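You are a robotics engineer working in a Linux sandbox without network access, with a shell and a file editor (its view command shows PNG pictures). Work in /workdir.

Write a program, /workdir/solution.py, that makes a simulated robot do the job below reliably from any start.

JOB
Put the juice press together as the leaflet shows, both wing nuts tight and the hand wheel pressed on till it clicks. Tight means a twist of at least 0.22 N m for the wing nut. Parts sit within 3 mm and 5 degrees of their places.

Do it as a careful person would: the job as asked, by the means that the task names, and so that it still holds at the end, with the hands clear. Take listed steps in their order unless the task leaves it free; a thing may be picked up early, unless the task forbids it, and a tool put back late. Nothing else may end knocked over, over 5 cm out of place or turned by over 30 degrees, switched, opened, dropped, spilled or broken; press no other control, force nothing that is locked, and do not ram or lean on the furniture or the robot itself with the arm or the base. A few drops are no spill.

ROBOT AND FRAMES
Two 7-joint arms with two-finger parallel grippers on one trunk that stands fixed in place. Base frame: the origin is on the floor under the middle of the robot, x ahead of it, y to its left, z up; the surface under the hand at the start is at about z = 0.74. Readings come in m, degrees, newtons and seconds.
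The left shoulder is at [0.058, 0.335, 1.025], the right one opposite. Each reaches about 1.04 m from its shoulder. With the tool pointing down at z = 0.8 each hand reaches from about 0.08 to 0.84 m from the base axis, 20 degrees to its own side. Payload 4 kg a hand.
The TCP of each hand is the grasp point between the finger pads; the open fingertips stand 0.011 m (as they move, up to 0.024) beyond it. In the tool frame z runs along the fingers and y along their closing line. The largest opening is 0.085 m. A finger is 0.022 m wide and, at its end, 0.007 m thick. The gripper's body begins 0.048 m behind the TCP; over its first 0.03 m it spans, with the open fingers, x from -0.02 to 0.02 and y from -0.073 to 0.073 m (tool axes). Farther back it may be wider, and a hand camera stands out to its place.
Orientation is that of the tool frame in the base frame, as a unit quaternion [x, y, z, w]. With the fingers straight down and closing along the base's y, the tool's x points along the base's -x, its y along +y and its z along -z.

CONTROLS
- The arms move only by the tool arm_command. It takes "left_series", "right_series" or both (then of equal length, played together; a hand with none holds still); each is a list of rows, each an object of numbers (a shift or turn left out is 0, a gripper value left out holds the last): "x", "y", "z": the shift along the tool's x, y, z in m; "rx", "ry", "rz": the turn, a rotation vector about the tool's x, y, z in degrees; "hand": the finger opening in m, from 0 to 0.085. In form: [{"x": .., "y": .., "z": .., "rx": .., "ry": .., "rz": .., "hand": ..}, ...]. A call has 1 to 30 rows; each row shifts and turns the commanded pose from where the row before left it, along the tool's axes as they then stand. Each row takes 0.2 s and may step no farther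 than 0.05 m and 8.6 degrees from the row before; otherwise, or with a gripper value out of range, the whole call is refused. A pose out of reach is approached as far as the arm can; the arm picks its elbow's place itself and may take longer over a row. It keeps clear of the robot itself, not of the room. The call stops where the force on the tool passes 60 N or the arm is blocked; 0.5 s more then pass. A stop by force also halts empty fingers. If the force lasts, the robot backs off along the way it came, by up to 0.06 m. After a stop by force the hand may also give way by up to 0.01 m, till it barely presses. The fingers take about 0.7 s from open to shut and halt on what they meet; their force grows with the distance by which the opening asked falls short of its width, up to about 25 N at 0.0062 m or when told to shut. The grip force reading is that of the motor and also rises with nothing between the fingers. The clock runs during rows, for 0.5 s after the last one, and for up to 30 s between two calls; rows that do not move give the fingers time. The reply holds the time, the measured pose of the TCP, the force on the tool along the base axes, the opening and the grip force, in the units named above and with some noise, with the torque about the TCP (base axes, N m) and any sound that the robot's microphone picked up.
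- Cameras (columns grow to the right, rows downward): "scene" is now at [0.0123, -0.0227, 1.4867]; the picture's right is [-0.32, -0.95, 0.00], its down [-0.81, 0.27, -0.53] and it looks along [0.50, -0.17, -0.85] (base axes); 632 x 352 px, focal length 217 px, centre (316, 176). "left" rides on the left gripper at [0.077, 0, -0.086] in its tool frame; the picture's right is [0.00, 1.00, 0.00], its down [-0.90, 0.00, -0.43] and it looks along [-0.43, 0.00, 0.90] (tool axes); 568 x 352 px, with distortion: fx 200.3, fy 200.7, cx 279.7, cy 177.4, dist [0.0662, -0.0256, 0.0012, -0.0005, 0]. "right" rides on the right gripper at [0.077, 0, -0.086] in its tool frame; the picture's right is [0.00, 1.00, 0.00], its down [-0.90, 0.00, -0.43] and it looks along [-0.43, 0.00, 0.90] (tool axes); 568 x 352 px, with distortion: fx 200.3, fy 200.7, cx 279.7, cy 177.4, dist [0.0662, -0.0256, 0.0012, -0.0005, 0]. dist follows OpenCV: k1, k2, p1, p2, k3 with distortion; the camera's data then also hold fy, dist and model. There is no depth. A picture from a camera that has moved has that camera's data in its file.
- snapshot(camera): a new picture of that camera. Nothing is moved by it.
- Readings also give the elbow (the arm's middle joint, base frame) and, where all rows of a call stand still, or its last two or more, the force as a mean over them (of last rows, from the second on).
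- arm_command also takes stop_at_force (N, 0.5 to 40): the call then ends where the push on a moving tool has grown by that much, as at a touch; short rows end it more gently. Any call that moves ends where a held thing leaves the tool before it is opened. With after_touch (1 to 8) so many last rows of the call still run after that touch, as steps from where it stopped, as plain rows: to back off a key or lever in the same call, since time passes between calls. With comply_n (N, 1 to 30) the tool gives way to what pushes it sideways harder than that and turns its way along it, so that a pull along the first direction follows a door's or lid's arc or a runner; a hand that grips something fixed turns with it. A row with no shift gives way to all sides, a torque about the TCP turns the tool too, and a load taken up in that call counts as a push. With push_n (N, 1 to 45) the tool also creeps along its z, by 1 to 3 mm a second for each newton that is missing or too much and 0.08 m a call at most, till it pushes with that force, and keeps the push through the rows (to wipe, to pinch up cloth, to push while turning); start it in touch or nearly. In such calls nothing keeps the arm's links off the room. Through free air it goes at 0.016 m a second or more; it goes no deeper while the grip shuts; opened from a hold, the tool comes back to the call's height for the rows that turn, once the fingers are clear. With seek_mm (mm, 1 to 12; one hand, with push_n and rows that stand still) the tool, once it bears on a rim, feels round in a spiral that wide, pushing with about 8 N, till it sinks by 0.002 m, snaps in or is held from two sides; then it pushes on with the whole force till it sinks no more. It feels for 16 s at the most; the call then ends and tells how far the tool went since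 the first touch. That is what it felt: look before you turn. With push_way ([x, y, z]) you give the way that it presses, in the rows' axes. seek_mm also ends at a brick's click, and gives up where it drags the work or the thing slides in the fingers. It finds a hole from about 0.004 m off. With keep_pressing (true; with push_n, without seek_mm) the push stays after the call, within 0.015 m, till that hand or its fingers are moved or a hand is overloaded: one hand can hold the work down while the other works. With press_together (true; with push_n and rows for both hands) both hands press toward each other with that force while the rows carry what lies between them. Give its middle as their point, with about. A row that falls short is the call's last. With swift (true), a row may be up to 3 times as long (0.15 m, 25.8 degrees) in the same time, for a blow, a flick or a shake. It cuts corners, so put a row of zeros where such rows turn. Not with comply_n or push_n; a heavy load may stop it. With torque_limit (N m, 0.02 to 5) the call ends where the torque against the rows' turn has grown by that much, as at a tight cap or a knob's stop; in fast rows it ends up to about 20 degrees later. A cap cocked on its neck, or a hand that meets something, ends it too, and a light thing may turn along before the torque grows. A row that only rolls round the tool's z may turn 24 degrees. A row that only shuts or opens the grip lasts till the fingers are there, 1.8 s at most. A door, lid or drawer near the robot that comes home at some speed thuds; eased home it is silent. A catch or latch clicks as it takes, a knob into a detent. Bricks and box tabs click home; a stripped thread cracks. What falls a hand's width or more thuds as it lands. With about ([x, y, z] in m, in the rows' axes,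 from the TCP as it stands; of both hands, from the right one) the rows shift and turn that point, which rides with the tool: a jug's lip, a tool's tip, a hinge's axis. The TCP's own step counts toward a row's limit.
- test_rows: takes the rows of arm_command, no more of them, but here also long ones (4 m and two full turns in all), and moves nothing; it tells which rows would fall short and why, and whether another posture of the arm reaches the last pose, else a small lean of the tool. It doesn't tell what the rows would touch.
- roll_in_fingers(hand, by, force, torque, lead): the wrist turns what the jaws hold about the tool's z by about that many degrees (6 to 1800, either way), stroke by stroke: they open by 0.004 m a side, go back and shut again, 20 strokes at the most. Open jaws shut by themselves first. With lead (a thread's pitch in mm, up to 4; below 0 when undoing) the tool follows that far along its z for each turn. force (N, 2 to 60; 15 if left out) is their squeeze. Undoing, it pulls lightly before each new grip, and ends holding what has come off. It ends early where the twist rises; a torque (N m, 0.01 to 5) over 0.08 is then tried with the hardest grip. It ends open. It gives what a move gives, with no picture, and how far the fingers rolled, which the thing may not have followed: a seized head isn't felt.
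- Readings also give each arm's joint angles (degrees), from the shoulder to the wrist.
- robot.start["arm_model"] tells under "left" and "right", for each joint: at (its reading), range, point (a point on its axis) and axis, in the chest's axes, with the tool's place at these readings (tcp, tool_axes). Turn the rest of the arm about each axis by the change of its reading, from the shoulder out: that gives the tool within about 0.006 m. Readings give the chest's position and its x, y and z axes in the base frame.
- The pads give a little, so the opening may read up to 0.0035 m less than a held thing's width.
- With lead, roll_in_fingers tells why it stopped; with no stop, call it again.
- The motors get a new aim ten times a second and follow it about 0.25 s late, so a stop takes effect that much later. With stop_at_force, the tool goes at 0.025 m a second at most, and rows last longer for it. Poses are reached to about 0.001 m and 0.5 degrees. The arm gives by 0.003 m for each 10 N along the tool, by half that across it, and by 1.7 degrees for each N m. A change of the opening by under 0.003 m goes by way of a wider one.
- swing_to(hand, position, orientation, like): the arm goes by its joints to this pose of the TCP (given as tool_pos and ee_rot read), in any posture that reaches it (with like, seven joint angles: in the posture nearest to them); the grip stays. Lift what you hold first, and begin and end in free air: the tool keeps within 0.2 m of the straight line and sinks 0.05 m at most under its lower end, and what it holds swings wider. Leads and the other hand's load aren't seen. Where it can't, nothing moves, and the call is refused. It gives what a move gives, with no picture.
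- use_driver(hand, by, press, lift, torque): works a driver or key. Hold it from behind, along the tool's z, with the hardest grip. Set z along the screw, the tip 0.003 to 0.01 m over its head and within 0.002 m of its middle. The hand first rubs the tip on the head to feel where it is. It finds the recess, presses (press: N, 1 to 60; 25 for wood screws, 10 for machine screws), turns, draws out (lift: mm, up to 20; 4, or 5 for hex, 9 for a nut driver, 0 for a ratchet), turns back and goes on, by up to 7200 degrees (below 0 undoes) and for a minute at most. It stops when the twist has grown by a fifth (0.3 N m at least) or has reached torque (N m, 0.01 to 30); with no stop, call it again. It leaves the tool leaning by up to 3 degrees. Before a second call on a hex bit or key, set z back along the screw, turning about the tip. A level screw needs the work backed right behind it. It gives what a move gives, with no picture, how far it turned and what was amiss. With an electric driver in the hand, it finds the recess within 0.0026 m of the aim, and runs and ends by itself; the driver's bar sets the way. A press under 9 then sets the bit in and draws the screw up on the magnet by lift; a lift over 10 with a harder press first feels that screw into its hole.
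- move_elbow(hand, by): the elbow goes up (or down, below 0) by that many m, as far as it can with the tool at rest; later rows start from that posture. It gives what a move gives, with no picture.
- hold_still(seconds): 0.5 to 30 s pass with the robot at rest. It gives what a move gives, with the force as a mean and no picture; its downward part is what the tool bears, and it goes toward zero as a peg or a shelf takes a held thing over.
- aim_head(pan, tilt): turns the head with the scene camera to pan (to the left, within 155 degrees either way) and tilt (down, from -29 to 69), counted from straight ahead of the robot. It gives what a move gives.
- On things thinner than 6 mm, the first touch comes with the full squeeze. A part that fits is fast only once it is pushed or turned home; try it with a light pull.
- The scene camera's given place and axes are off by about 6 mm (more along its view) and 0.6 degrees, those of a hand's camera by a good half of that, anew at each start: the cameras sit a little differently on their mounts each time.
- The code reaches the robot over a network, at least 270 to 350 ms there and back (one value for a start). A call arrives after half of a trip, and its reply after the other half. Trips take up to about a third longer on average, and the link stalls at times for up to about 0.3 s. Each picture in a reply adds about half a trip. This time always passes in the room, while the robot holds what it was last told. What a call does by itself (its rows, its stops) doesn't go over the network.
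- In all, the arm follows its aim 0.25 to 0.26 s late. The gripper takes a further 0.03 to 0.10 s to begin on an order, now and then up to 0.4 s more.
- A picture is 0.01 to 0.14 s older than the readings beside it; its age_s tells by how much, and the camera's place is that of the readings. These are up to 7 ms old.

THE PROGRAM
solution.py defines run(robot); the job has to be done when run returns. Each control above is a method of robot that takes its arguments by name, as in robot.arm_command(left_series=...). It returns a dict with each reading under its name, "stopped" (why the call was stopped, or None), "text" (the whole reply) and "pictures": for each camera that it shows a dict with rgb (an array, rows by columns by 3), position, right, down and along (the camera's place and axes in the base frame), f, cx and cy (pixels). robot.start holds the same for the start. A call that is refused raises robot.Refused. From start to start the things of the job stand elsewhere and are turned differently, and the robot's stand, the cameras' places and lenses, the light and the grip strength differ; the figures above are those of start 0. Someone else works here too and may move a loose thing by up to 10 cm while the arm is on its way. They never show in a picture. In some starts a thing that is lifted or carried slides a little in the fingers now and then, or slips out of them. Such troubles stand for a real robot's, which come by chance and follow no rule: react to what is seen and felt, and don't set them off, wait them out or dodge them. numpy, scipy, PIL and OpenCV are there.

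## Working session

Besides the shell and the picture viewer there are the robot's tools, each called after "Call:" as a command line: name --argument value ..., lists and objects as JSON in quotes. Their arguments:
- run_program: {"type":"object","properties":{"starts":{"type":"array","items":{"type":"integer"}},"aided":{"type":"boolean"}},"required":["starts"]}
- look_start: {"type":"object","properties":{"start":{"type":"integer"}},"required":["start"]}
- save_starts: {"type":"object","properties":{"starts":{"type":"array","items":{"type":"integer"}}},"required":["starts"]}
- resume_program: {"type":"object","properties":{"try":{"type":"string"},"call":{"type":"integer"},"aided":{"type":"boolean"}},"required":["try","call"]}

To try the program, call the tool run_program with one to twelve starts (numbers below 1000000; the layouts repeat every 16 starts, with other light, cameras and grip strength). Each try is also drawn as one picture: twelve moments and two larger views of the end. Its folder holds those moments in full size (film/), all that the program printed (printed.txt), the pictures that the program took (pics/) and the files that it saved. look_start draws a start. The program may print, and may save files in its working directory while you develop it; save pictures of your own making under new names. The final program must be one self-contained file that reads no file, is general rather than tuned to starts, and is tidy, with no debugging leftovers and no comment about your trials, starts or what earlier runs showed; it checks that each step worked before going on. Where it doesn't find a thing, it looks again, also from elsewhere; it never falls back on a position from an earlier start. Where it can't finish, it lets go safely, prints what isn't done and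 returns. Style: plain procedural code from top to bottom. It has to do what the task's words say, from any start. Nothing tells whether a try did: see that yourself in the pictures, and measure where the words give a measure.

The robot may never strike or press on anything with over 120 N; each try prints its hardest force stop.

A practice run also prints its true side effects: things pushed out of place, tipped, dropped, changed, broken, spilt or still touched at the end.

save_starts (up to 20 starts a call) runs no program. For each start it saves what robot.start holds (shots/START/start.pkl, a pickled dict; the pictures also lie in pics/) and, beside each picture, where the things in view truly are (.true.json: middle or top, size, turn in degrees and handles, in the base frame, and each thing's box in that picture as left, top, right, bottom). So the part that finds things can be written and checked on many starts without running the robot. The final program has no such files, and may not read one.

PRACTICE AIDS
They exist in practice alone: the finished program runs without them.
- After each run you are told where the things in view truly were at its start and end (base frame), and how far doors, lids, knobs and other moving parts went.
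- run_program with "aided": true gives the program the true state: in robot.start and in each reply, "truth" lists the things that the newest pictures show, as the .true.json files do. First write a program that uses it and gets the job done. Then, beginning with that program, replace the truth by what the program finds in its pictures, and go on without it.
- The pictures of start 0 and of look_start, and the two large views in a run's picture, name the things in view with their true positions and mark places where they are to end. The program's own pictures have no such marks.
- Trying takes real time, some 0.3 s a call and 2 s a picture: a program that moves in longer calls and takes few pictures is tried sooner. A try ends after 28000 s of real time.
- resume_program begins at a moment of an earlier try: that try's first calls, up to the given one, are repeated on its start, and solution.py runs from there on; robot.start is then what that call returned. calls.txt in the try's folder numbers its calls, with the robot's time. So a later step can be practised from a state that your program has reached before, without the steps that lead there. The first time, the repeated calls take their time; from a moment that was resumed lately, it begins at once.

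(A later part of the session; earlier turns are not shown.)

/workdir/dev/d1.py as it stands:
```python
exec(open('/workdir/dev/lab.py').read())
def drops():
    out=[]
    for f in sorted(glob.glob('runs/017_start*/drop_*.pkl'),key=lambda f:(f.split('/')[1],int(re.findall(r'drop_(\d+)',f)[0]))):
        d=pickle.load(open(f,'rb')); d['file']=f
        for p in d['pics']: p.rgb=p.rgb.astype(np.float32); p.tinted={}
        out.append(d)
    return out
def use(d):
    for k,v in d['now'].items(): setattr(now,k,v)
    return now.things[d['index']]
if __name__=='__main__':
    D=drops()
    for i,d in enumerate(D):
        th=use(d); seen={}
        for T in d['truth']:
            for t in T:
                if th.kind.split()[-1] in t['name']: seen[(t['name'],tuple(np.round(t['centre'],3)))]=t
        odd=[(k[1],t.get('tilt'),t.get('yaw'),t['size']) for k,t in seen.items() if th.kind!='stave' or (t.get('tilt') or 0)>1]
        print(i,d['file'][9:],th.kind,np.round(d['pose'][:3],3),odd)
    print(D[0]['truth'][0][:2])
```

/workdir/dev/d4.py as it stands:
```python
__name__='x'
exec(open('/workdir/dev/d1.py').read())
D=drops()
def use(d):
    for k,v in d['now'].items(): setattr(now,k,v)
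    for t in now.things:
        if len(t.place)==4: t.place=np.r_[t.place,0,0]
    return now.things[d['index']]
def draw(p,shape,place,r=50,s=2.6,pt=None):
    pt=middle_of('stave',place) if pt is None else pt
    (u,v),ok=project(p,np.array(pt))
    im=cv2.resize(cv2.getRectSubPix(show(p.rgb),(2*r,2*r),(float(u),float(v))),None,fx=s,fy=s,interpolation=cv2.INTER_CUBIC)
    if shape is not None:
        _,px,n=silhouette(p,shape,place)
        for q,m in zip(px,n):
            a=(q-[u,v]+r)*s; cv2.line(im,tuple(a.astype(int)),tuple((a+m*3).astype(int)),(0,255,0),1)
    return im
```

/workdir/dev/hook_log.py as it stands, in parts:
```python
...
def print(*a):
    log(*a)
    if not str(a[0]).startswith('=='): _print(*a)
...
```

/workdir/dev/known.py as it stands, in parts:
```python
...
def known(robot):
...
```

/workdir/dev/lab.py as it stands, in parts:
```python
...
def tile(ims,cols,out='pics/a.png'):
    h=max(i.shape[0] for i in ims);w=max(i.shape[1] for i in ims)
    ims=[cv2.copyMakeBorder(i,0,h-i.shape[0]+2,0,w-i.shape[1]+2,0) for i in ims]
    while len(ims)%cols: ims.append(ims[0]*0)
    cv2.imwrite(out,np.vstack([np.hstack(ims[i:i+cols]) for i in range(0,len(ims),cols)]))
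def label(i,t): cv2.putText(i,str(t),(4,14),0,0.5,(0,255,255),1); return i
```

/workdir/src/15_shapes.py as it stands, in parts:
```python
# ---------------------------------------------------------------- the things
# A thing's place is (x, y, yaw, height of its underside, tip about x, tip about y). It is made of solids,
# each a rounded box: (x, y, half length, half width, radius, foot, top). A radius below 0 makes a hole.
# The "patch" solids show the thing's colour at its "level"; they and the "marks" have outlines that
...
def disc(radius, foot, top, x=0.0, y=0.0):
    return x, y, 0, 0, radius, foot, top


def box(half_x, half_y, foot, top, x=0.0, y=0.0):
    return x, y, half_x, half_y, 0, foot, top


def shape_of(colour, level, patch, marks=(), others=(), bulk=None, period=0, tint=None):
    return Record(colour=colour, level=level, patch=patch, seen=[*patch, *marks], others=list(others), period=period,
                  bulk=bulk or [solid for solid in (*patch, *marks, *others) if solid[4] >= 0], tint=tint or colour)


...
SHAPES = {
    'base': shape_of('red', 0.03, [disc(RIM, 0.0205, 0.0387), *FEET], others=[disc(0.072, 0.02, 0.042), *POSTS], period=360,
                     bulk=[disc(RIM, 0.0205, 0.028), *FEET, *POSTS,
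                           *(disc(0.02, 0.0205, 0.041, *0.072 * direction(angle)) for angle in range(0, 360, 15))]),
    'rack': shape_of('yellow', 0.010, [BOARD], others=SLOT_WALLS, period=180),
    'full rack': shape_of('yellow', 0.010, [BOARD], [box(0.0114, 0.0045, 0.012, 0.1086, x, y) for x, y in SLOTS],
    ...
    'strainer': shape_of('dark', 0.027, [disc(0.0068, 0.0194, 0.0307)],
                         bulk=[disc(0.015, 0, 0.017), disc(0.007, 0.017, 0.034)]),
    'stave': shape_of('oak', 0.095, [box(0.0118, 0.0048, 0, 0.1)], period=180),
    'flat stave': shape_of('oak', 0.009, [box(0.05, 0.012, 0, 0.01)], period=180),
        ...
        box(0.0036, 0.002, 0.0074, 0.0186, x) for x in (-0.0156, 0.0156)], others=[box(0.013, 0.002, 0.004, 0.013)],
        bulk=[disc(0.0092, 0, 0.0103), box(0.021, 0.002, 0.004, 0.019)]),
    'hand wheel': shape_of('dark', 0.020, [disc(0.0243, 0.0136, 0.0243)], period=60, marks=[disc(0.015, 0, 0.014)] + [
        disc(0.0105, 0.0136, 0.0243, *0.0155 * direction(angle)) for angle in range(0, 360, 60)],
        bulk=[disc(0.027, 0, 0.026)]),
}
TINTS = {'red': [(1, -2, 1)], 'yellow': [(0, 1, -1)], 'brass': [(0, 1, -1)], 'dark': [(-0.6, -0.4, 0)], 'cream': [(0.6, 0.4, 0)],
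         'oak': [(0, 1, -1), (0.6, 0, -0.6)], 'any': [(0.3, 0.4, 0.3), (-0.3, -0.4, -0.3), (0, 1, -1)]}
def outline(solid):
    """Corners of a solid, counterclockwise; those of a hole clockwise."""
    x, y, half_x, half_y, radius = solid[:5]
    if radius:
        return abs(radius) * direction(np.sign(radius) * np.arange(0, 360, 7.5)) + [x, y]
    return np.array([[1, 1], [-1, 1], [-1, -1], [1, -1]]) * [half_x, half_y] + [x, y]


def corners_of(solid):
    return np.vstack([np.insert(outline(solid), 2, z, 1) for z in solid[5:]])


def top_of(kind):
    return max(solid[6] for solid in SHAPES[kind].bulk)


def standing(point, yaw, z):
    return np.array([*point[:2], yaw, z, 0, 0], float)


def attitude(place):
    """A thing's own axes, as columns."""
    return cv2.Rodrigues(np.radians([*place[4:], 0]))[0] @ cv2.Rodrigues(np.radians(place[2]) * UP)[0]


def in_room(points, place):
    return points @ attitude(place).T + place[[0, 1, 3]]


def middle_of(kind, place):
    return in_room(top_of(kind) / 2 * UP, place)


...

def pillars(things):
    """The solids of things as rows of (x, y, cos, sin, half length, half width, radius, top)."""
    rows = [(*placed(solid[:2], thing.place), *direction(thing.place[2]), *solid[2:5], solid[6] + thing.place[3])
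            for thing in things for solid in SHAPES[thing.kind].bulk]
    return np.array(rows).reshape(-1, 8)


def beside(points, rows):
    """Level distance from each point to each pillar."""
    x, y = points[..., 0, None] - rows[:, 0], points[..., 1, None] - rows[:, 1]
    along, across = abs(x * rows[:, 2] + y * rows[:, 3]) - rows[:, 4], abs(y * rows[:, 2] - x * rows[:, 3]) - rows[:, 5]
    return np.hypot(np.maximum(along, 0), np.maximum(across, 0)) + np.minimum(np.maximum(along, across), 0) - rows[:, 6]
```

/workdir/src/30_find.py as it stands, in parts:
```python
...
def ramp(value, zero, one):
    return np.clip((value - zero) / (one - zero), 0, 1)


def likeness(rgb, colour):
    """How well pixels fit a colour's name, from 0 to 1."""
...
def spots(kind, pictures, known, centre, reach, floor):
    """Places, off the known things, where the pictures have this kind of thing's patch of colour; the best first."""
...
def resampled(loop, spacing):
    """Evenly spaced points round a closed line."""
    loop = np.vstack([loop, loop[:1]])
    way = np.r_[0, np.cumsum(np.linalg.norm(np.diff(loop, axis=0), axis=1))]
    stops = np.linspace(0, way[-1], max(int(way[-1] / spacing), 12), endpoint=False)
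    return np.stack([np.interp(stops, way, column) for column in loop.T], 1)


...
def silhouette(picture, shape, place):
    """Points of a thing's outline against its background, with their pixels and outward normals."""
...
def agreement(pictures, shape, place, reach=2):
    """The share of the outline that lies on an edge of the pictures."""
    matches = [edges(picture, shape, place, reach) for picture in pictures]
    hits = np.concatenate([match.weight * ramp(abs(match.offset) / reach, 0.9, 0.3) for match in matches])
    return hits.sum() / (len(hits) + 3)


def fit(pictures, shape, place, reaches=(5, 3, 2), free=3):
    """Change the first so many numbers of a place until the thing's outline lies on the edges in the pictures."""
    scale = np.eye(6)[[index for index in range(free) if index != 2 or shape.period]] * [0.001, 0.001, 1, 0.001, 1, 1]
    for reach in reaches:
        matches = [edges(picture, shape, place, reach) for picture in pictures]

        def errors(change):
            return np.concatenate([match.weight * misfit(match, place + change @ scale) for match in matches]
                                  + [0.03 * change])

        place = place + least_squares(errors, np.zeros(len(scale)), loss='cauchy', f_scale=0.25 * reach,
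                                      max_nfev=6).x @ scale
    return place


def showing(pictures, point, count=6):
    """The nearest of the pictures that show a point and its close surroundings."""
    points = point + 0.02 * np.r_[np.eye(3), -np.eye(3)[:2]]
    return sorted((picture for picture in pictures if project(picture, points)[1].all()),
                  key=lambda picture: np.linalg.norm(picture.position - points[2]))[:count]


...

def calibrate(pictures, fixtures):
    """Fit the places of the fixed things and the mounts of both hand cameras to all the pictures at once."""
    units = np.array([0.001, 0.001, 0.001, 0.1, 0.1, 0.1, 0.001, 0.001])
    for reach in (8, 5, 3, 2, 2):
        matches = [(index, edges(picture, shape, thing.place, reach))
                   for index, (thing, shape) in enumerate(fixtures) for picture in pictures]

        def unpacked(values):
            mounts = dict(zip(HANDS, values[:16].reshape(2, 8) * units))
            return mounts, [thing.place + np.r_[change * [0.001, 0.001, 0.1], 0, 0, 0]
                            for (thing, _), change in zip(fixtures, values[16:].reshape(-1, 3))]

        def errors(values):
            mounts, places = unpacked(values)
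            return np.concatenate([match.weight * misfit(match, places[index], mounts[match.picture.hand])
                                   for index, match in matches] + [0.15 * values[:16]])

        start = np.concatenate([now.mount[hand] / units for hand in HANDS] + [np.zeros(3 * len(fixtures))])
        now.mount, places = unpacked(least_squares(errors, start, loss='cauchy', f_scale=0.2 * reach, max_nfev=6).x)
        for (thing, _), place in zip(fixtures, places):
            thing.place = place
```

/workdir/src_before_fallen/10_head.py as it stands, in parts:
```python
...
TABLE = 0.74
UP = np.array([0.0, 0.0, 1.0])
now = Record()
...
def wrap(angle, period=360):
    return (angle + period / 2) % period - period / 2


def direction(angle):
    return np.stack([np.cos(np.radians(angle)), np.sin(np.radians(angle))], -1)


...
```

View /workdir/pics/a.png

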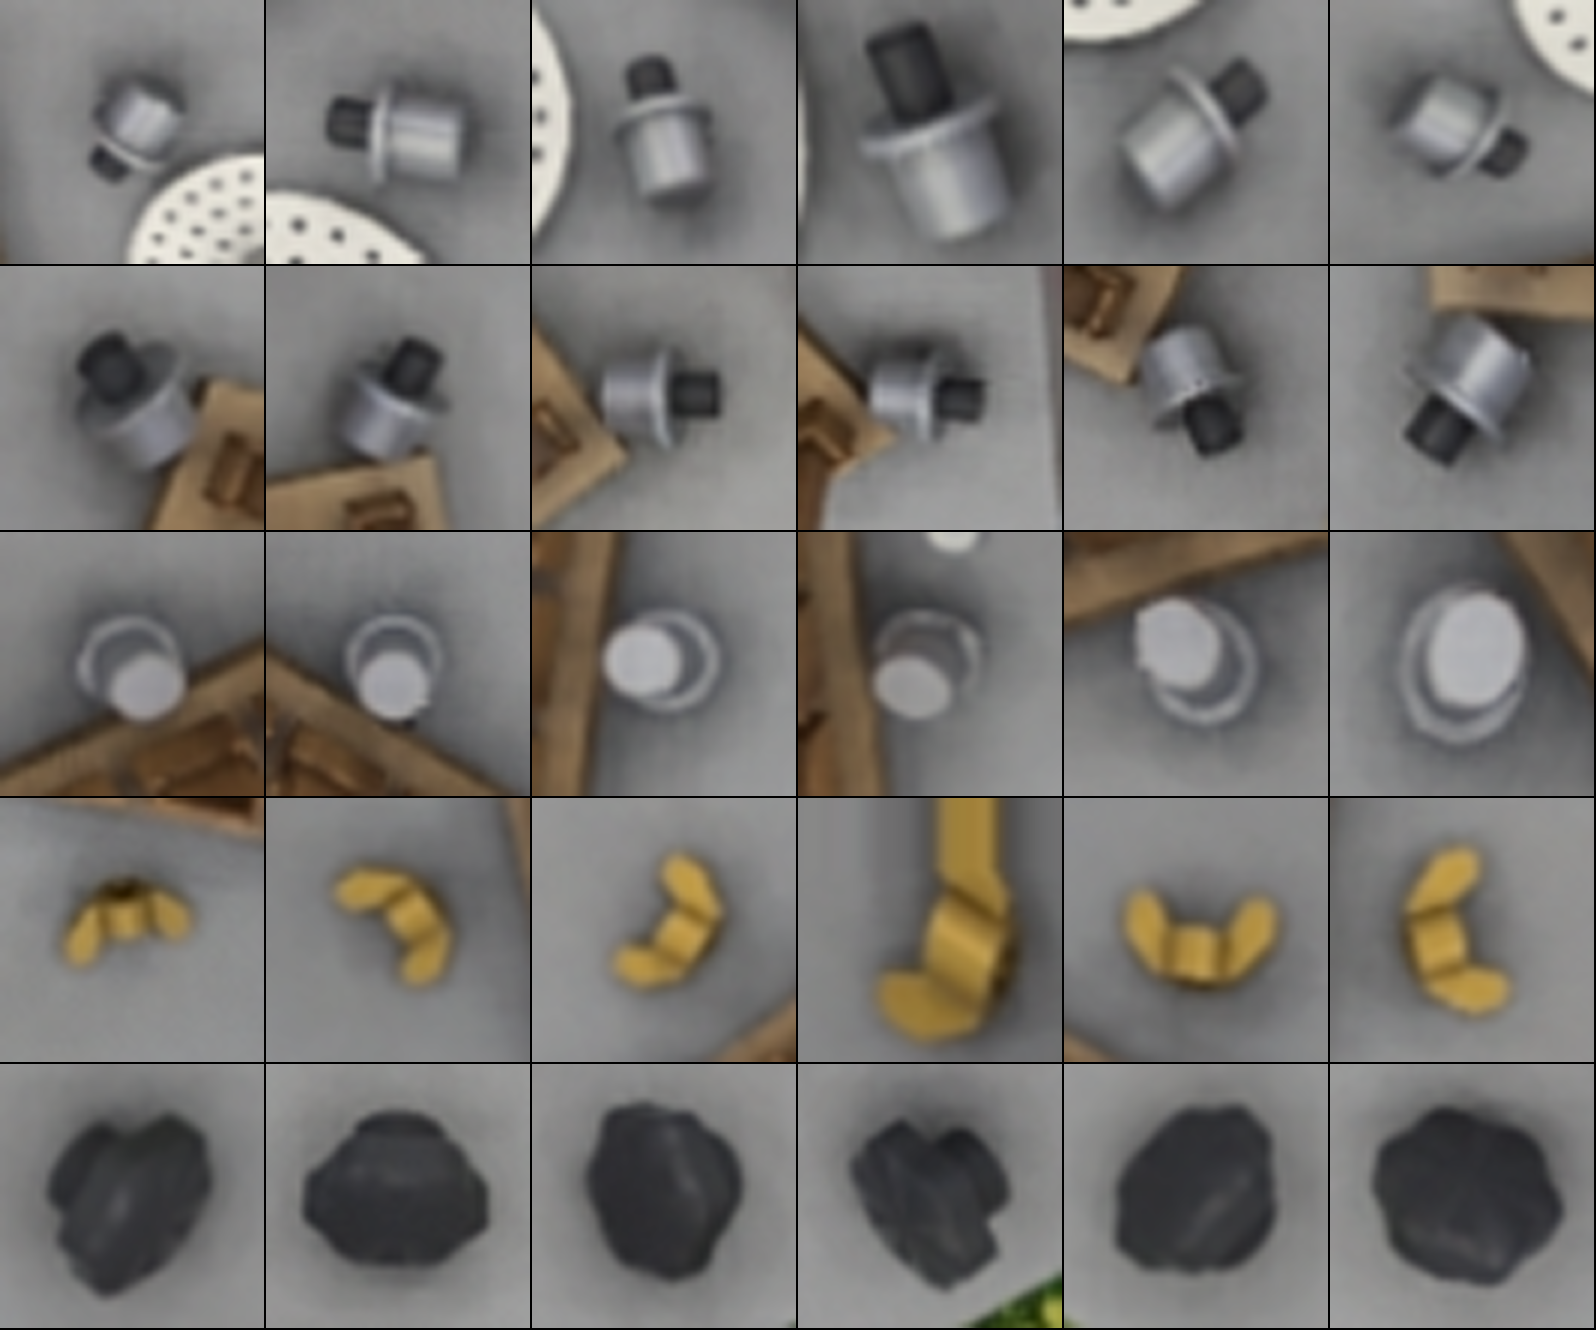

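```bash
cd /workdir && python - <<'EOF'
def sub(f,a,b,n=1):
    s=open(f).read(); assert s.count(a)>=1,(f,a); assert n==0 or s.count(a)==n,(f,a,s.count(a)); open(f,'w').write(s.replace(a,b))
f='src/15_shapes.py'
sub(f,"""    'stave': shape_of(""","""    'fallen strainer': shape_of('dark', 0.02, [disc(0.0068, 0.019, 0.033)], [disc(0.0108, 0, 0.016), disc(0.0148, 0.016, 0.019)],
                                tint='any'),
    'stave': shape_of(""")
s=open(f).read()
a=s.index('def middle_of'); b=s.index('def pillars')
s=s[:a]+'''def hull_of(kind, place):
    """Points all over a thing."""
    return in_room(np.vstack([np.insert(resampled(outline(solid), 0.012), 2, z, 1) for solid in SHAPES[kind].bulk
                              for z in np.linspace(*solid[5:], int((solid[6] - solid[5]) / 0.03) + 2)]), place)


def middle_of(kind, place):
    return in_room(top_of(kind) / 2 * UP, place)


def tip_of(place):
    return np.degrees(np.arccos(np.clip(attitude(place)[2, 2], -1, 1)))


def tipped(kind, spot, heading, tip, spin):
    """The place of a thing that is spun about its own axis, tipped towards a heading and laid with its patch on a spot."""
    place = np.r_[0, 0, heading + spin, 0, tip * direction(heading + 90)]
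    place[:2] = spot[:2] - in_room(np.mean(SHAPES[kind].patch[0][5:]) * UP, place)[:2]
    place[3] = spot[3] - in_room(np.vstack([corners_of(solid) for solid in SHAPES[kind].bulk]), place)[:, 2].min()
    return place


'''+s[b:]
open(f,'w').write(s)
f='src/30_find.py'
sub(f,'''def calibrate(''','''def guesses(kind, pictures, known, centre, reach):
    """Ways in which a thing that has fallen may lie, in groups: each group is for one spot of its colour."""
    floors = TABLE + np.array([0, 0.012, 0.03, 0.045, 0.128])
    if kind == 'stave':
        return [[tipped(kind, spot, spot[2], tip, spin) + [0, 0, 0, rise, 0, 0] for tip in (90, 75, 105, 50, 130) for rise in (0, -0.01)]
                for (lying, spin), floor in product((('flat stave', 90), ('stave on edge', 0)), floors[:4])
                for _, spot in spots(lying, pictures, known, centre, reach, floor)[:4]]
    spins = range(0, SHAPES[kind].period, 30) or [0]
    return [[tipped(kind, spot, heading, tip, spin) for tip in (0, 25, 50, 77, 100, 130, 179)
             for heading in range(0, 360, 30 if 0 < tip < 179 else 360) for spin in spins]
            for floor in floors for _, spot in spots(kind, pictures, known, centre, reach, floor)[:3 if floor == TABLE else 1]]


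def support(kind, place, known):
    """How well a thing at this place would rest on what is there, from 0 to 1: neither in the air nor sunk in."""
    points, rows = hull_of(kind, place), pillars(known)
    room = np.maximum(beside(points, rows), points[:, 2, None] - rows[:, 7]).min()
    lowest = points[:, 2].min() - TABLE
    return ramp(min(room, lowest), 0.012, 0.004) * ramp(lowest, -0.008, -0.003)


def find_fallen(kind, pictures, known, centre, reach, likely):
    """Like find, for a thing that may lie any way and on top of others, or stand at one of some likely places."""
    shape = SHAPES.get('fallen ' + kind, SHAPES[kind])
    tried = []
    for group in guesses(kind, pictures, known, centre, reach) + [[place] for place in likely]:
        near = showing(pictures, middle_of(kind, group[0]))
        if near:
            tried += sorted(((agreement(near[:3], shape, place, 4), place, near) for place in group), key=lambda one: -one[0])[:3]
    best = 0, None
    for _, place, near in sorted(tried, key=lambda one: -one[0])[:16]:
        place = fit(near, shape, place, (6, 4, 3, 2), 6)
        middle = middle_of(kind, place)
        if all(np.linalg.norm(middle_of(thing.kind, thing.place) - middle) > 0.01 for thing in known):
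            score = agreement(near, shape, place) * colouring(near, shape, place) * support(kind, place, known)
            best = max(best, (score, place), key=lambda one: one[0])
    return best


def calibrate(''')
sub(f,'''def fit(pictures''','''def colouring(pictures, shape, place):
    """How well the pictures have the thing's colour just within the outline of its patch."""
    values = [0]
    for picture in pictures:
        _, pixels, normal = silhouette(picture, Record(seen=shape.patch, others=[]), place)
        columns, rows = (pixels - 2 * normal).round().astype(int).T
        values.extend(likeness(picture.rgb[rows, columns], shape.colour))
    return ramp(np.mean(values), 0.05, 0.45)


def fit(pictures''')
EOF
cat > dev/d5.py <<'EOF'
exec(open('/workdir/dev/d4.py').read())
from multiprocessing import Pool
cv2.setNumThreads(1)
TR={1:(0.465,-0.003,0.757,180),2:(0.562,-0.165,0.745,90),3:(0.622,-0.052,0.802,4),4:(0.364,-0.334,0.76,74),5:(0.598,-0.244,0.745,90),6:(0.503,-0.247,0.832,44),11:(0.474,0.021,0.754,76),13:(0.805,-0.136,0.745,90),14:(0.58,-0.074,0.757,90),16:(0.512,-0.055,0.745,90),22:(0.437,0.031,0.754,76),23:(0.403,-0.005,0.752,90),25:(0.564,0.155,0.745,90),24:(0.443,-0.182,0.786,82),26:(0.496,-0.012,0.745,90),27:(0.502,0.13,0.764,90),28:(0.473,-0.146,0.842,47),0:(0.469,-0.262,0.783,0),9:(0.582,-0.484,0.798,0),10:(0.438,0.092,0.755,0),17:(0.528,-0.488,0.749,0),21:(0.65,-0.453,0.798,0),31:(0.519,-0.412,0.798,0)}
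def one(i):
    d=D[i]; th=use(d); known=[t for t in now.things if t is not th and t.place[0]<1.5]
    # earlier drops of the same run count as known
    for j,tr in TR.items():
        if j<i and D[j]['file'].split('/')[1]==d['file'].split('/')[1] and D[j]['now']['things'][D[j]['index']].kind==th.kind:
            known.append(Record(kind='strainer',place=standing(tr,0,tr[2]-0.017)))
    likely=[th.place]
    t0=time.time(); s,p=find_fallen(th.kind,d['pics'],known,d['pose'][:2],0.25,likely); t=time.time()-t0
    if p is None: return f'{i} {th.kind} none',None,None
    m=middle_of(th.kind,p); shape=SHAPES.get('fallen '+th.kind,SHAPES[th.kind]); near=showing(d['pics'],m)
    txt=f'{i} {th.kind} score {s:.2f} (a{agreement(near,shape,p):.2f} c{colouring(near,shape,p):.2f} s{support(th.kind,p,known):.2f}) mid {m} tip {tip_of(p):.1f} low {(hull_of(th.kind,p)[:,2].min()-TABLE)*1000:.1f} t{t:.1f}'
    if i in TR: txt+=f' err {((m-TR[i][:3])*1000).round(1)} true tip {TR[i][3]}'
    big=th.kind in('hoop','press head','drain plate','stave')
    return txt,label(draw((near or d['pics'])[0],shape,p,r=55 if big else 25,s=2.2 if big else 4.84,pt=m),i),p
if True:
    ids=[int(a) for a in sys.argv[1:]] or range(len(D))
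    import __main__; __main__.one=one; one.__module__='__main__'
    with Pool(4) as P: R=P.map(one,ids,1)
    for r in R: print(r[0])
    pickle.dump({i:r[2] for i,r in zip(ids,R)},open('/tmp/fallen.pkl','wb'))
    tile([r[1] for r in R if r[1] is not None],8)
EOF
nproc; OMP_NUM_THREADS=1 OPENBLAS_NUM_THREADS=1 python dev/d5.py
```

```text
2
0 drain plate score 0.99 (a0.99 c1.00 s1.00) mid [ 0.4691 -0.2627  0.7843] tip 1.1 low 28.3 t4.0 err [ 0.1 -0.7  1.3] true tip 0
1 strainer score 0.50 (a0.50 c1.00 s1.00) mid [ 0.3736 -0.2309  0.7765] tip 117.2 low 22.5 t5.5 err [ -91.4 -227.9   19.5] true tip 180
2 stave score 0.85 (a0.92 c0.93 s1.00) mid [ 0.5621 -0.1654  0.7444] tip 87.7 low -2.6 t6.4 err [ 0.1 -0.4 -0.6] true tip 90
3 stave score 0.54 (a0.54 c1.00 s1.00) mid [ 0.6211 -0.0521  0.7988] tip 4.3 low 8.3 t6.0 err [-0.9 -0.1 -3.2] true tip 4
4 stave score 0.86 (a0.86 c1.00 s1.00) mid [ 0.3646 -0.3337  0.7603] tip 111.1 low -2.7 t6.2 err [0.6 0.3 0.3] true tip 74
5 stave score 0.65 (a0.68 c1.00 s0.95) mid [ 0.3673 -0.3246  0.756 ] tip 106.0 low -3.2 t5.5 err [-230.7  -80.6   11. ] true tip 90
6 hoop score 0.34 (a0.34 c1.00 s1.00) mid [ 0.5073 -0.2418  0.8345] tip 34.7 low 45.5 t6.0 err [4.3 5.2 2.5] true tip 44
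7 hand wheel score 0.48 (a0.66 c1.00 s0.70) mid [ 0.4033 -0.4797  0.7556] tip 16.4 low -4.5 t16.3
8 wing nut score 0.61 (a0.65 c0.94 s1.00) mid [ 0.4679 -0.1753  0.7908] tip 110.7 low 36.6 t23.3
9 press head score 0.81 (a0.81 c1.00 s1.00) mid [ 0.5826 -0.4842  0.7979] tip 0.1 low -0.2 t26.6 err [ 0.6 -0.2 -0.1] true tip 0
10 drain plate score 0.99 (a0.99 c1.00 s1.00) mid [0.4381 0.0929 0.7564] tip 1.1 low 0.4 t3.8 err [0.1 0.9 1.4] true tip 0
11 strainer score 0.41 (a0.60 c0.74 s0.94) mid [0.4756 0.0224 0.7535] tip 133.7 low -3.3 t5.9 err [ 1.6  1.4 -0.5] true tip 76
12 stave score 0.47 (a0.46 c1.00 s1.00) mid [0.6231 0.1041 0.8369] tip 88.6 low 83.9 t6.2
13 stave score 0.41 (a0.46 c0.90 s1.00) mid [ 0.5873 -0.0738  0.7581] tip 88.3 low 4.3 t5.1 err [-217.7   62.2   13.1] true tip 90
14 stave score 0.80 (a0.80 c1.00 s1.00) mid [ 0.5794 -0.0735  0.7566] tip 94.9 low 6.9 t5.8 err [-0.6  0.5 -0.4] true tip 90
15 stave score 0.65 (a0.65 c1.00 s1.00) mid [ 0.5852 -0.0628  0.7609] tip 88.4 low 10.7 t5.9
16 stave score 0.68 (a0.68 c1.00 s1.00) mid [ 0.5772 -0.0838  0.7576] tip 90.3 low 11.7 t6.0 err [ 65.2 -28.8  12.6] true tip 90
17 hoop score 0.99 (a0.99 c1.00 s1.00) mid [ 0.5274 -0.4872  0.7473] tip 179.9 low -0.6 t5.8 err [-0.6  0.8 -1.7] true tip 0
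18 hand wheel score 0.45 (a0.45 c1.00 s1.00) mid [ 0.5735 -0.5062  0.7664] tip 51.8 low -2.7 t17.2
19 wing nut score 0.94 (a0.94 c1.00 s1.00) mid [ 0.6333 -0.3837  0.7527] tip 2.7 low 2.8 t22.0
20 wing nut score 0.82 (a0.78 c1.00 s1.00) mid [ 0.6339 -0.3826  0.7523] tip 21.2 low 0.2 t22.9
21 press head score 0.46 (a0.46 c1.00 s1.00) mid [ 0.593  -0.0652  0.8479] tip 23.0 low 35.4 t21.9 err [-57.  387.8  49.9] true tip 0
22 strainer none
23 stave score 0.79 (a0.79 c1.00 s1.00) mid [ 0.4023 -0.0039  0.7534] tip 88.9 low 0.6 t5.6 err [-0.7  1.1  1.4] true tip 90
24 stave score 0.62 (a0.60 c1.00 s1.00) mid [0.3845 0.0004 0.7508] tip 87.6 low -2.7 t6.0 err [-58.5 182.4 -35.2] true tip 82
25 stave score 0.66 (a0.66 c1.00 s1.00) mid [ 0.4166 -0.0046  0.7563] tip 91.2 low 3.4 t6.3 err [-147.4 -159.6   11.3] true tip 90
26 stave score 0.55 (a0.56 c1.00 s1.00) mid [ 0.3885 -0.0028  0.7552] tip 89.4 low 1.9 t6.5 err [-107.5    9.2   10.2] true tip 90
27 stave score 0.70 (a0.70 c1.00 s1.00) mid [0.5032 0.1323 0.7663] tip 103.4 low 3.0 t6.5 err [1.2 2.3 2.3] true tip 90
28 hoop score 0.23 (a0.23 c1.00 s1.00) mid [ 0.4862 -0.1721  0.7966] tip 170.6 low 36.9 t5.5 err [ 13.2 -26.1 -45.4] true tip 47
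29 hand wheel score 0.95 (a0.95 c1.00 s1.00) mid [ 0.4112 -0.3614  0.7531] tip 1.2 low -0.5 t14.0
30 wing nut score 0.84 (a0.84 c1.00 s1.00) mid [ 0.2518 -0.2339  0.7466] tip 87.8 low -2.7 t15.5
31 press head score 0.41 (a0.39 c0.53 s1.00) mid [ 0.5139 -0.2635  0.9826] tip 77.1 low 132.1 t14.0 err [ -5.1 148.5 184.6] true tip 0
```

View /workdir/pics/a.png

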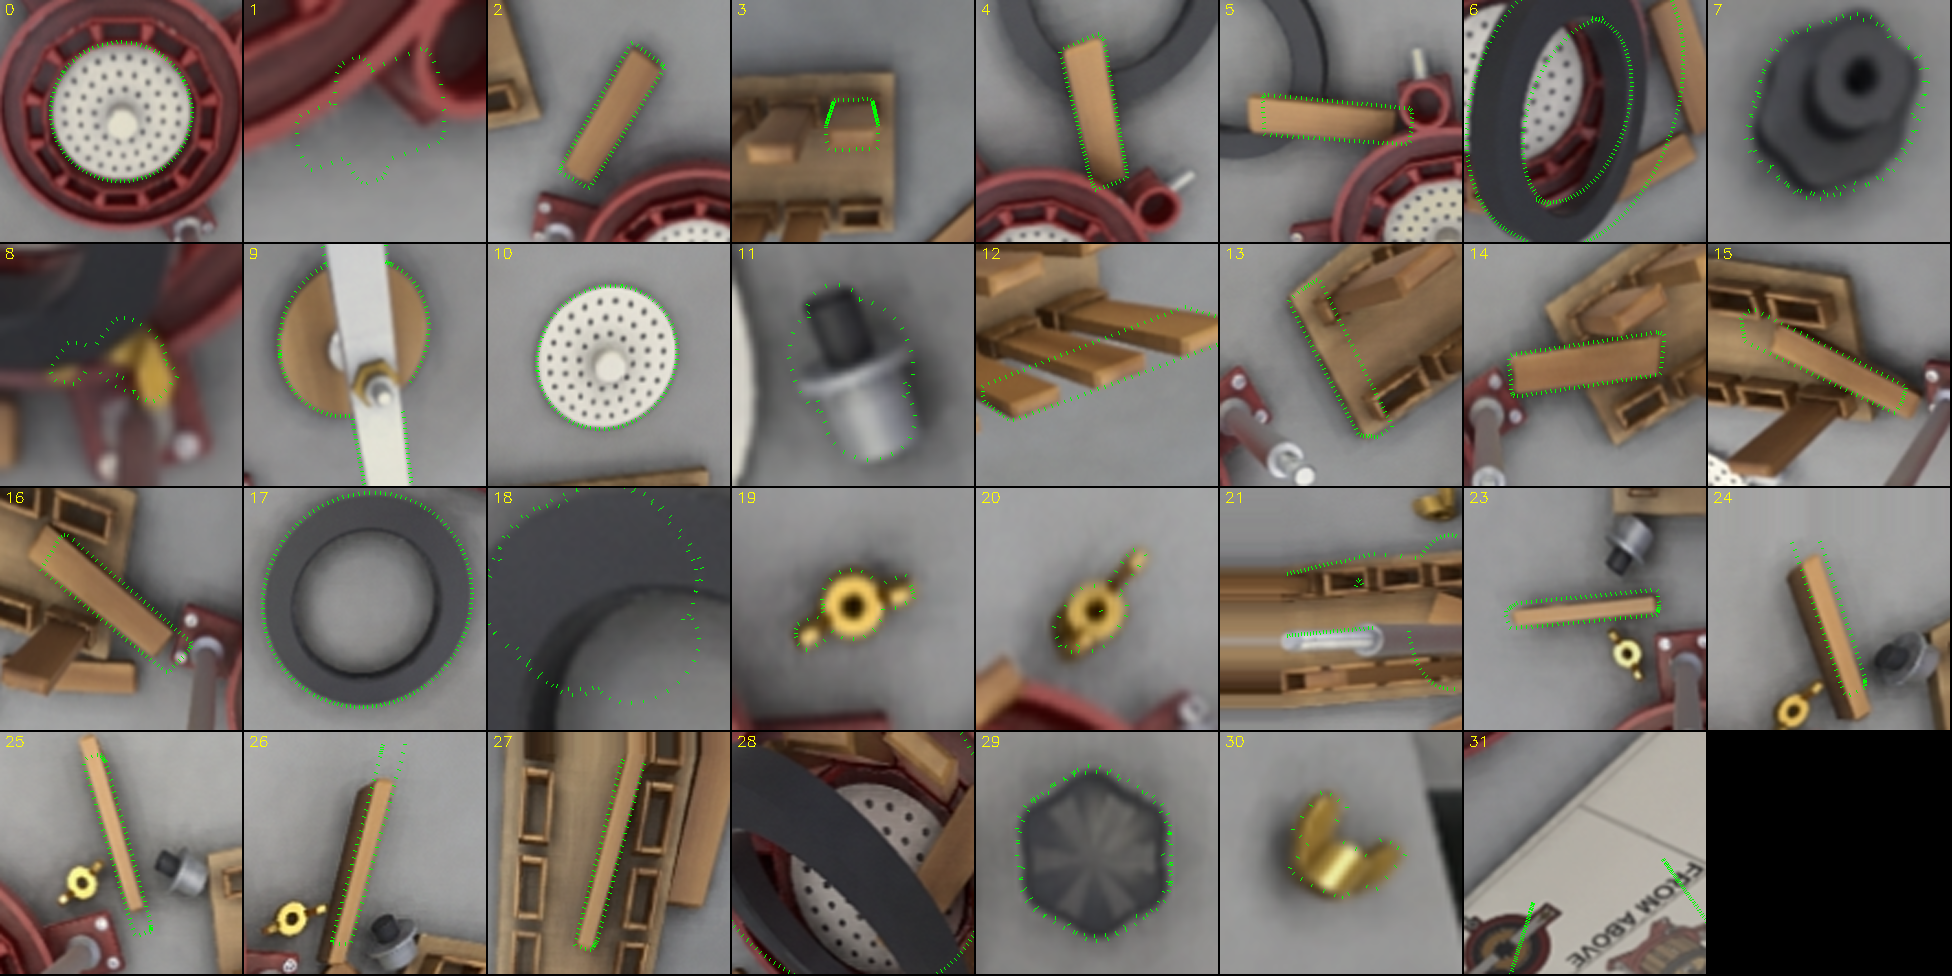

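```bash
cd /workdir && python - <<'EOF'
def sub(f,a,b,n=1):
    s=open(f).read(); assert s.count(a)>=1,(f,a); assert n==0 or s.count(a)==n,(f,a,s.count(a)); open(f,'w').write(s.replace(a,b))
def between(f,a,b,new):
    s=open(f).read(); i=s.index(a); j=s.index(b,i); open(f,'w').write(s[:i]+new+s[j:])
f='src/15_shapes.py'
sub(f,"tip about x, tip about y). It is made of solids,\n# each","tip about its x, tip about its y). It is made of\n# solids, each")
sub(f,"cv2.Rodrigues(np.radians([*place[4:], 0]))[0] @ cv2.Rodrigues(np.radians(place[2]) * UP)[0]","cv2.Rodrigues(np.radians(place[2]) * UP)[0] @ cv2.Rodrigues(np.radians([*place[4:], 0]))[0]")
between(f,'def tip_of','def pillars','''def tip_of(place):
    return abs(wrap(np.hypot(*place[4:])))


def tipped(kind, spot, yaw, tip):
    """The place of a thing that is tipped, turned and laid with its patch over a spot."""
    place = np.r_[0, 0, yaw, 0, tip]
    place[:2] = spot[:2] - in_room(np.mean(SHAPES[kind].patch[0][5:]) * UP, place)[:2]
    place[3] = spot[3] - in_room(np.vstack([corners_of(solid) for solid in SHAPES[kind].bulk]), place)[:, 2].min()
    return place


''')
sub(f,"TINTS = {","""LYING = {'strainer': [(0, 76)], 'wing nut': [(90, 0), (128, 0), (0, 50)], 'hand wheel': [(0, 52), (0, 90), (0, 180)],
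         'hoop': [(0, 20), (0, 45)]}
TINTS = {""")
sub(f,"bulk=[disc(0.015, 0, 0.017), disc(0.007, 0.017, 0.034)]","bulk=[disc(0.011, 0, 0.016), disc(0.015, 0.016, 0.018), disc(0.007, 0.018, 0.034)]")
sub(f,"bulk=[disc(0.027, 0, 0.026)]","bulk=[disc(0.015, 0, 0.014), disc(0.026, 0.014, 0.025)]")
sub(f,"bulk=[disc(0.0092, 0, 0.0103), box(0.021, 0.002, 0.004, 0.019)]","bulk=[disc(0.0092, 0, 0.0103), box(0.021, 0.002, 0.008, 0.019)]")
f='src/30_find.py'
sub(f,"scale = np.eye(6)[[index for index in range(free) if index != 2 or shape.period]] * [0.001, 0.001, 1, 0.001, 1, 1]","scale = np.diag([0.001, 0.001, 1, 0.001, 1, 1])[:free]")
between(f,'def guesses','def calibrate','''def guesses(kind, pictures, known, centre, reach):
    """The best spots of a fallen thing's colour at any level, each with the places in which it may lie there."""
    found = []
    for floor in TABLE + np.array([0, 0.012, 0.03, 0.045, 0.128]):
        if kind == 'stave':
            found += [(score * (1 if floor == TABLE else 0.8), [tipped(kind, spot, spot[2] + yaw, tip * np.array(axis))
                                                               for tip in (90, 75, 105, 55, 125)])
                      for lying, yaw, axis in (('flat stave', 90, (1, 0)), ('stave on edge', 0, (0, 1)))
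                      for score, spot in spots(lying, pictures, known, centre, reach, floor)[:3]]
        else:
            turns = [(yaw, (0, 0)) for yaw in range(0, SHAPES[kind].period or 1, 15)]
            turns += product(range(0, 360, 20), LYING.get(kind, []))
            found += [(score, [tipped(kind, spot, *turn) for turn in turns])
                      for score, spot in spots(kind, pictures, known, centre, reach, floor)[:3 if floor == TABLE else 1]]
    return [places for _, places in sorted(found, key=lambda one: -one[0])[:14]]


def support(kind, place, known):
    """How well a thing at this place would rest on what is there, from 0 to 1: neither in the air nor sunk in."""
    points, rows = hull_of(kind, place), pillars(known)
    room = np.maximum(beside(points, rows), points[:, 2, None] - rows[:, 7]).min()
    lowest = points[:, 2].min() - TABLE
    if tip_of(place) < 5 and abs(lowest) < 0.001:
        return 1
    return (1 if abs(lowest) < 1e-4 else 0.85) * ramp(min(room, lowest), 0.012, 0.004) * ramp(lowest, -0.008, -0.003)


def find_fallen(kind, pictures, known, centre, reach, likely):
    """Like find, for a thing that may lie any way and on top of others, or stand at one of some likely places."""
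    shape = SHAPES.get('fallen ' + kind, SHAPES[kind])
    best = 0, None
    for group in [[place] for place in likely] + guesses(kind, pictures, known, centre, reach):
        near = showing(pictures, middle_of(kind, group[0]))
        for place in sorted(group, key=lambda place: -agreement(near[:3], shape, place, 4))[:3] if near else ():
            settled = fit(near, shape, place, (6, 4, 2))
            for place in (settled, fit(near, shape, settled, (6, 4, 2), 6)):
                score = agreement(near, shape, place) * colouring(near, shape, place) * support(kind, place, known)
                if score > best[0] and all(np.linalg.norm(middle_of(thing.kind, thing.place) - middle_of(kind, place)) > 0.01
                                           for thing in known):
                    best = score, place
    return best


''')
s=open('dev/d5.py').read()
a=s.index("    # earlier drops"); b=s.index("    likely=")
s=s[:a]+"""    for j,tr in KN.items():
        if j<i and D[j]['file'].split('/')[1]==d['file'].split('/')[1]:
            k=D[j]['now']['things'][D[j]['index']].kind
            if k=='stave':
                for dd in (-0.035,0,0.035): known.append(Record(kind='hand wheel',place=standing(np.array(tr[:2])+dd*direction(tr[3]),0,0.745)))
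            else: known.append(Record(kind=k,place=standing(tr,0,0.74)))
"""+s[b:]
s=s.replace("def one(i):","KN={2:(0.562,-0.165,0,-17),4:(0.364,-0.334,0,-75),5:(0.598,-0.244,0,76),14:(0.58,-0.074,0,64),16:(0.512,-0.055,0,106),13:(0.805,-0.136,0,68),23:(0.403,-0.005,0,-21),25:(0.564,0.155,0,83),26:(0.496,-0.012,0,-31),17:(0.528,-0.488),19:(0.6333,-0.3837),6:(0.503,-0.247),28:(0.473,-0.146),11:(0.474,0.021),22:(0.437,0.031)}\ndef one(i):").replace("Pool(4)","Pool(2)")
open('dev/d5.py','w').write(s)
EOF
time OMP_NUM_THREADS=1 OPENBLAS_NUM_THREADS=1 python dev/d5.py
```

```text
0 drain plate score 0.00 (a0.00 c0.86 s1.00) mid [0.3119 0.1017 0.7552] tip 0.1 low 0.0 t0.8 err [-157.1  363.7  -27.8] true tip 0
1 strainer none
2 stave score 0.81 (a0.89 c0.91 s1.00) mid [ 0.5615 -0.1652  0.7448] tip 90.0 low 0.0 t6.1 err [-0.5 -0.2 -0.2] true tip 90
3 stave score 0.66 (a0.91 c1.00 s0.73) mid [ 0.5624 -0.1656  0.7441] tip 91.1 low -3.7 t5.9 err [ -59.6 -113.6  -57.9] true tip 4
4 stave score 0.80 (a0.80 c1.00 s1.00) mid [ 0.3639 -0.3343  0.7576] tip 105.0 low 0.0 t5.7 err [-0.1 -0.3 -2.4] true tip 74
5 stave score 0.65 (a0.65 c1.00 s1.00) mid [ 0.5888 -0.2414  0.7643] tip 105.0 low 0.0 t4.7 err [-9.2  2.6 19.3] true tip 90
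6 hoop score 0.02 (a0.11 c0.13 s1.00) mid [ 0.3101 -0.3668  0.7704] tip 17.4 low -0.0 t2.8 err [-192.9 -119.8  -61.6] true tip 44
7 hand wheel none
8 wing nut none
9 press head score 0.01 (a0.06 c0.16 s1.00) mid [ 0.5308 -0.4686  0.798 ] tip 0.0 low 0.0 t2.8 err [-51.2  15.4   0. ] true tip 0
10 drain plate score 0.99 (a0.99 c1.00 s1.00) mid [0.4381 0.0928 0.7566] tip 0.9 low 0.8 t0.8 err [0.1 0.8 1.6] true tip 0
11 strainer none
12 stave score 0.59 (a0.69 c1.00 s0.85) mid [0.6079 0.1251 0.8581] tip 126.1 low 79.2 t5.8
13 stave score 0.79 (a0.79 c1.00 s1.00) mid [ 0.8056 -0.1343  0.7448] tip 90.0 low 0.0 t4.6 err [ 0.6  1.7 -0.2] true tip 90
14 stave score 0.72 (a0.72 c1.00 s1.00) mid [ 0.5793 -0.0736  0.7541] tip 92.5 low -0.0 t5.7 err [-0.7  0.4 -2.9] true tip 90
15 stave score 0.44 (a0.58 c1.00 s0.85) mid [ 0.5834 -0.0754  0.7699] tip 95.1 low 12.8 t5.7
16 stave score 0.84 (a0.84 c1.00 s1.00) mid [ 0.5116 -0.0539  0.7448] tip 90.0 low 0.0 t5.5 err [-0.4  1.1 -0.2] true tip 90
17 hoop score 0.98 (a0.98 c1.00 s1.00) mid [ 0.5274 -0.4871  0.7485] tip 0.1 low -0.5 t2.3 err [-0.6  0.9 -0.5] true tip 0
18 hand wheel score 0.05 (a0.09 c0.54 s1.00) mid [ 0.373  -0.5781  0.7525] tip 0.0 low 0.0 t5.6
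19 wing nut none
20 wing nut none
21 press head none
22 strainer none
23 stave score 0.75 (a0.75 c1.00 s1.00) mid [ 0.4024 -0.0047  0.7518] tip 90.0 low 0.0 t5.5 err [-0.6  0.3 -0.2] true tip 90
24 stave score 0.47 (a0.59 c1.00 s0.85) mid [ 0.4028 -0.0104  0.7714] tip 113.2 low 1.3 t5.6 err [-40.2 171.6 -14.6] true tip 82
25 stave score 0.72 (a0.85 c1.00 s0.85) mid [ 0.4433 -0.1825  0.7874] tip 93.8 low 39.4 t5.7 err [-120.7 -337.5   42.4] true tip 90
26 stave score 0.86 (a0.86 c1.00 s1.00) mid [ 0.4959 -0.0119  0.7448] tip 90.0 low 0.0 t6.1 err [-0.1  0.1 -0.2] true tip 90
27 stave score 0.66 (a0.78 c1.00 s0.85) mid [ 0.443  -0.1821  0.7889] tip 96.6 low 35.8 t5.5 err [ -59.  -312.1   24.9] true tip 90
28 hoop none
29 hand wheel none
30 wing nut none
31 press head score 0.05 (a0.14 c0.35 s1.00) mid [ 0.5026 -0.4031  0.798 ] tip 0.0 low 0.0 t2.3 err [-16.4   8.9   0. ] true tip 0
real	1m10.677s
user	2m17.306s
sys	0m0.640s
```

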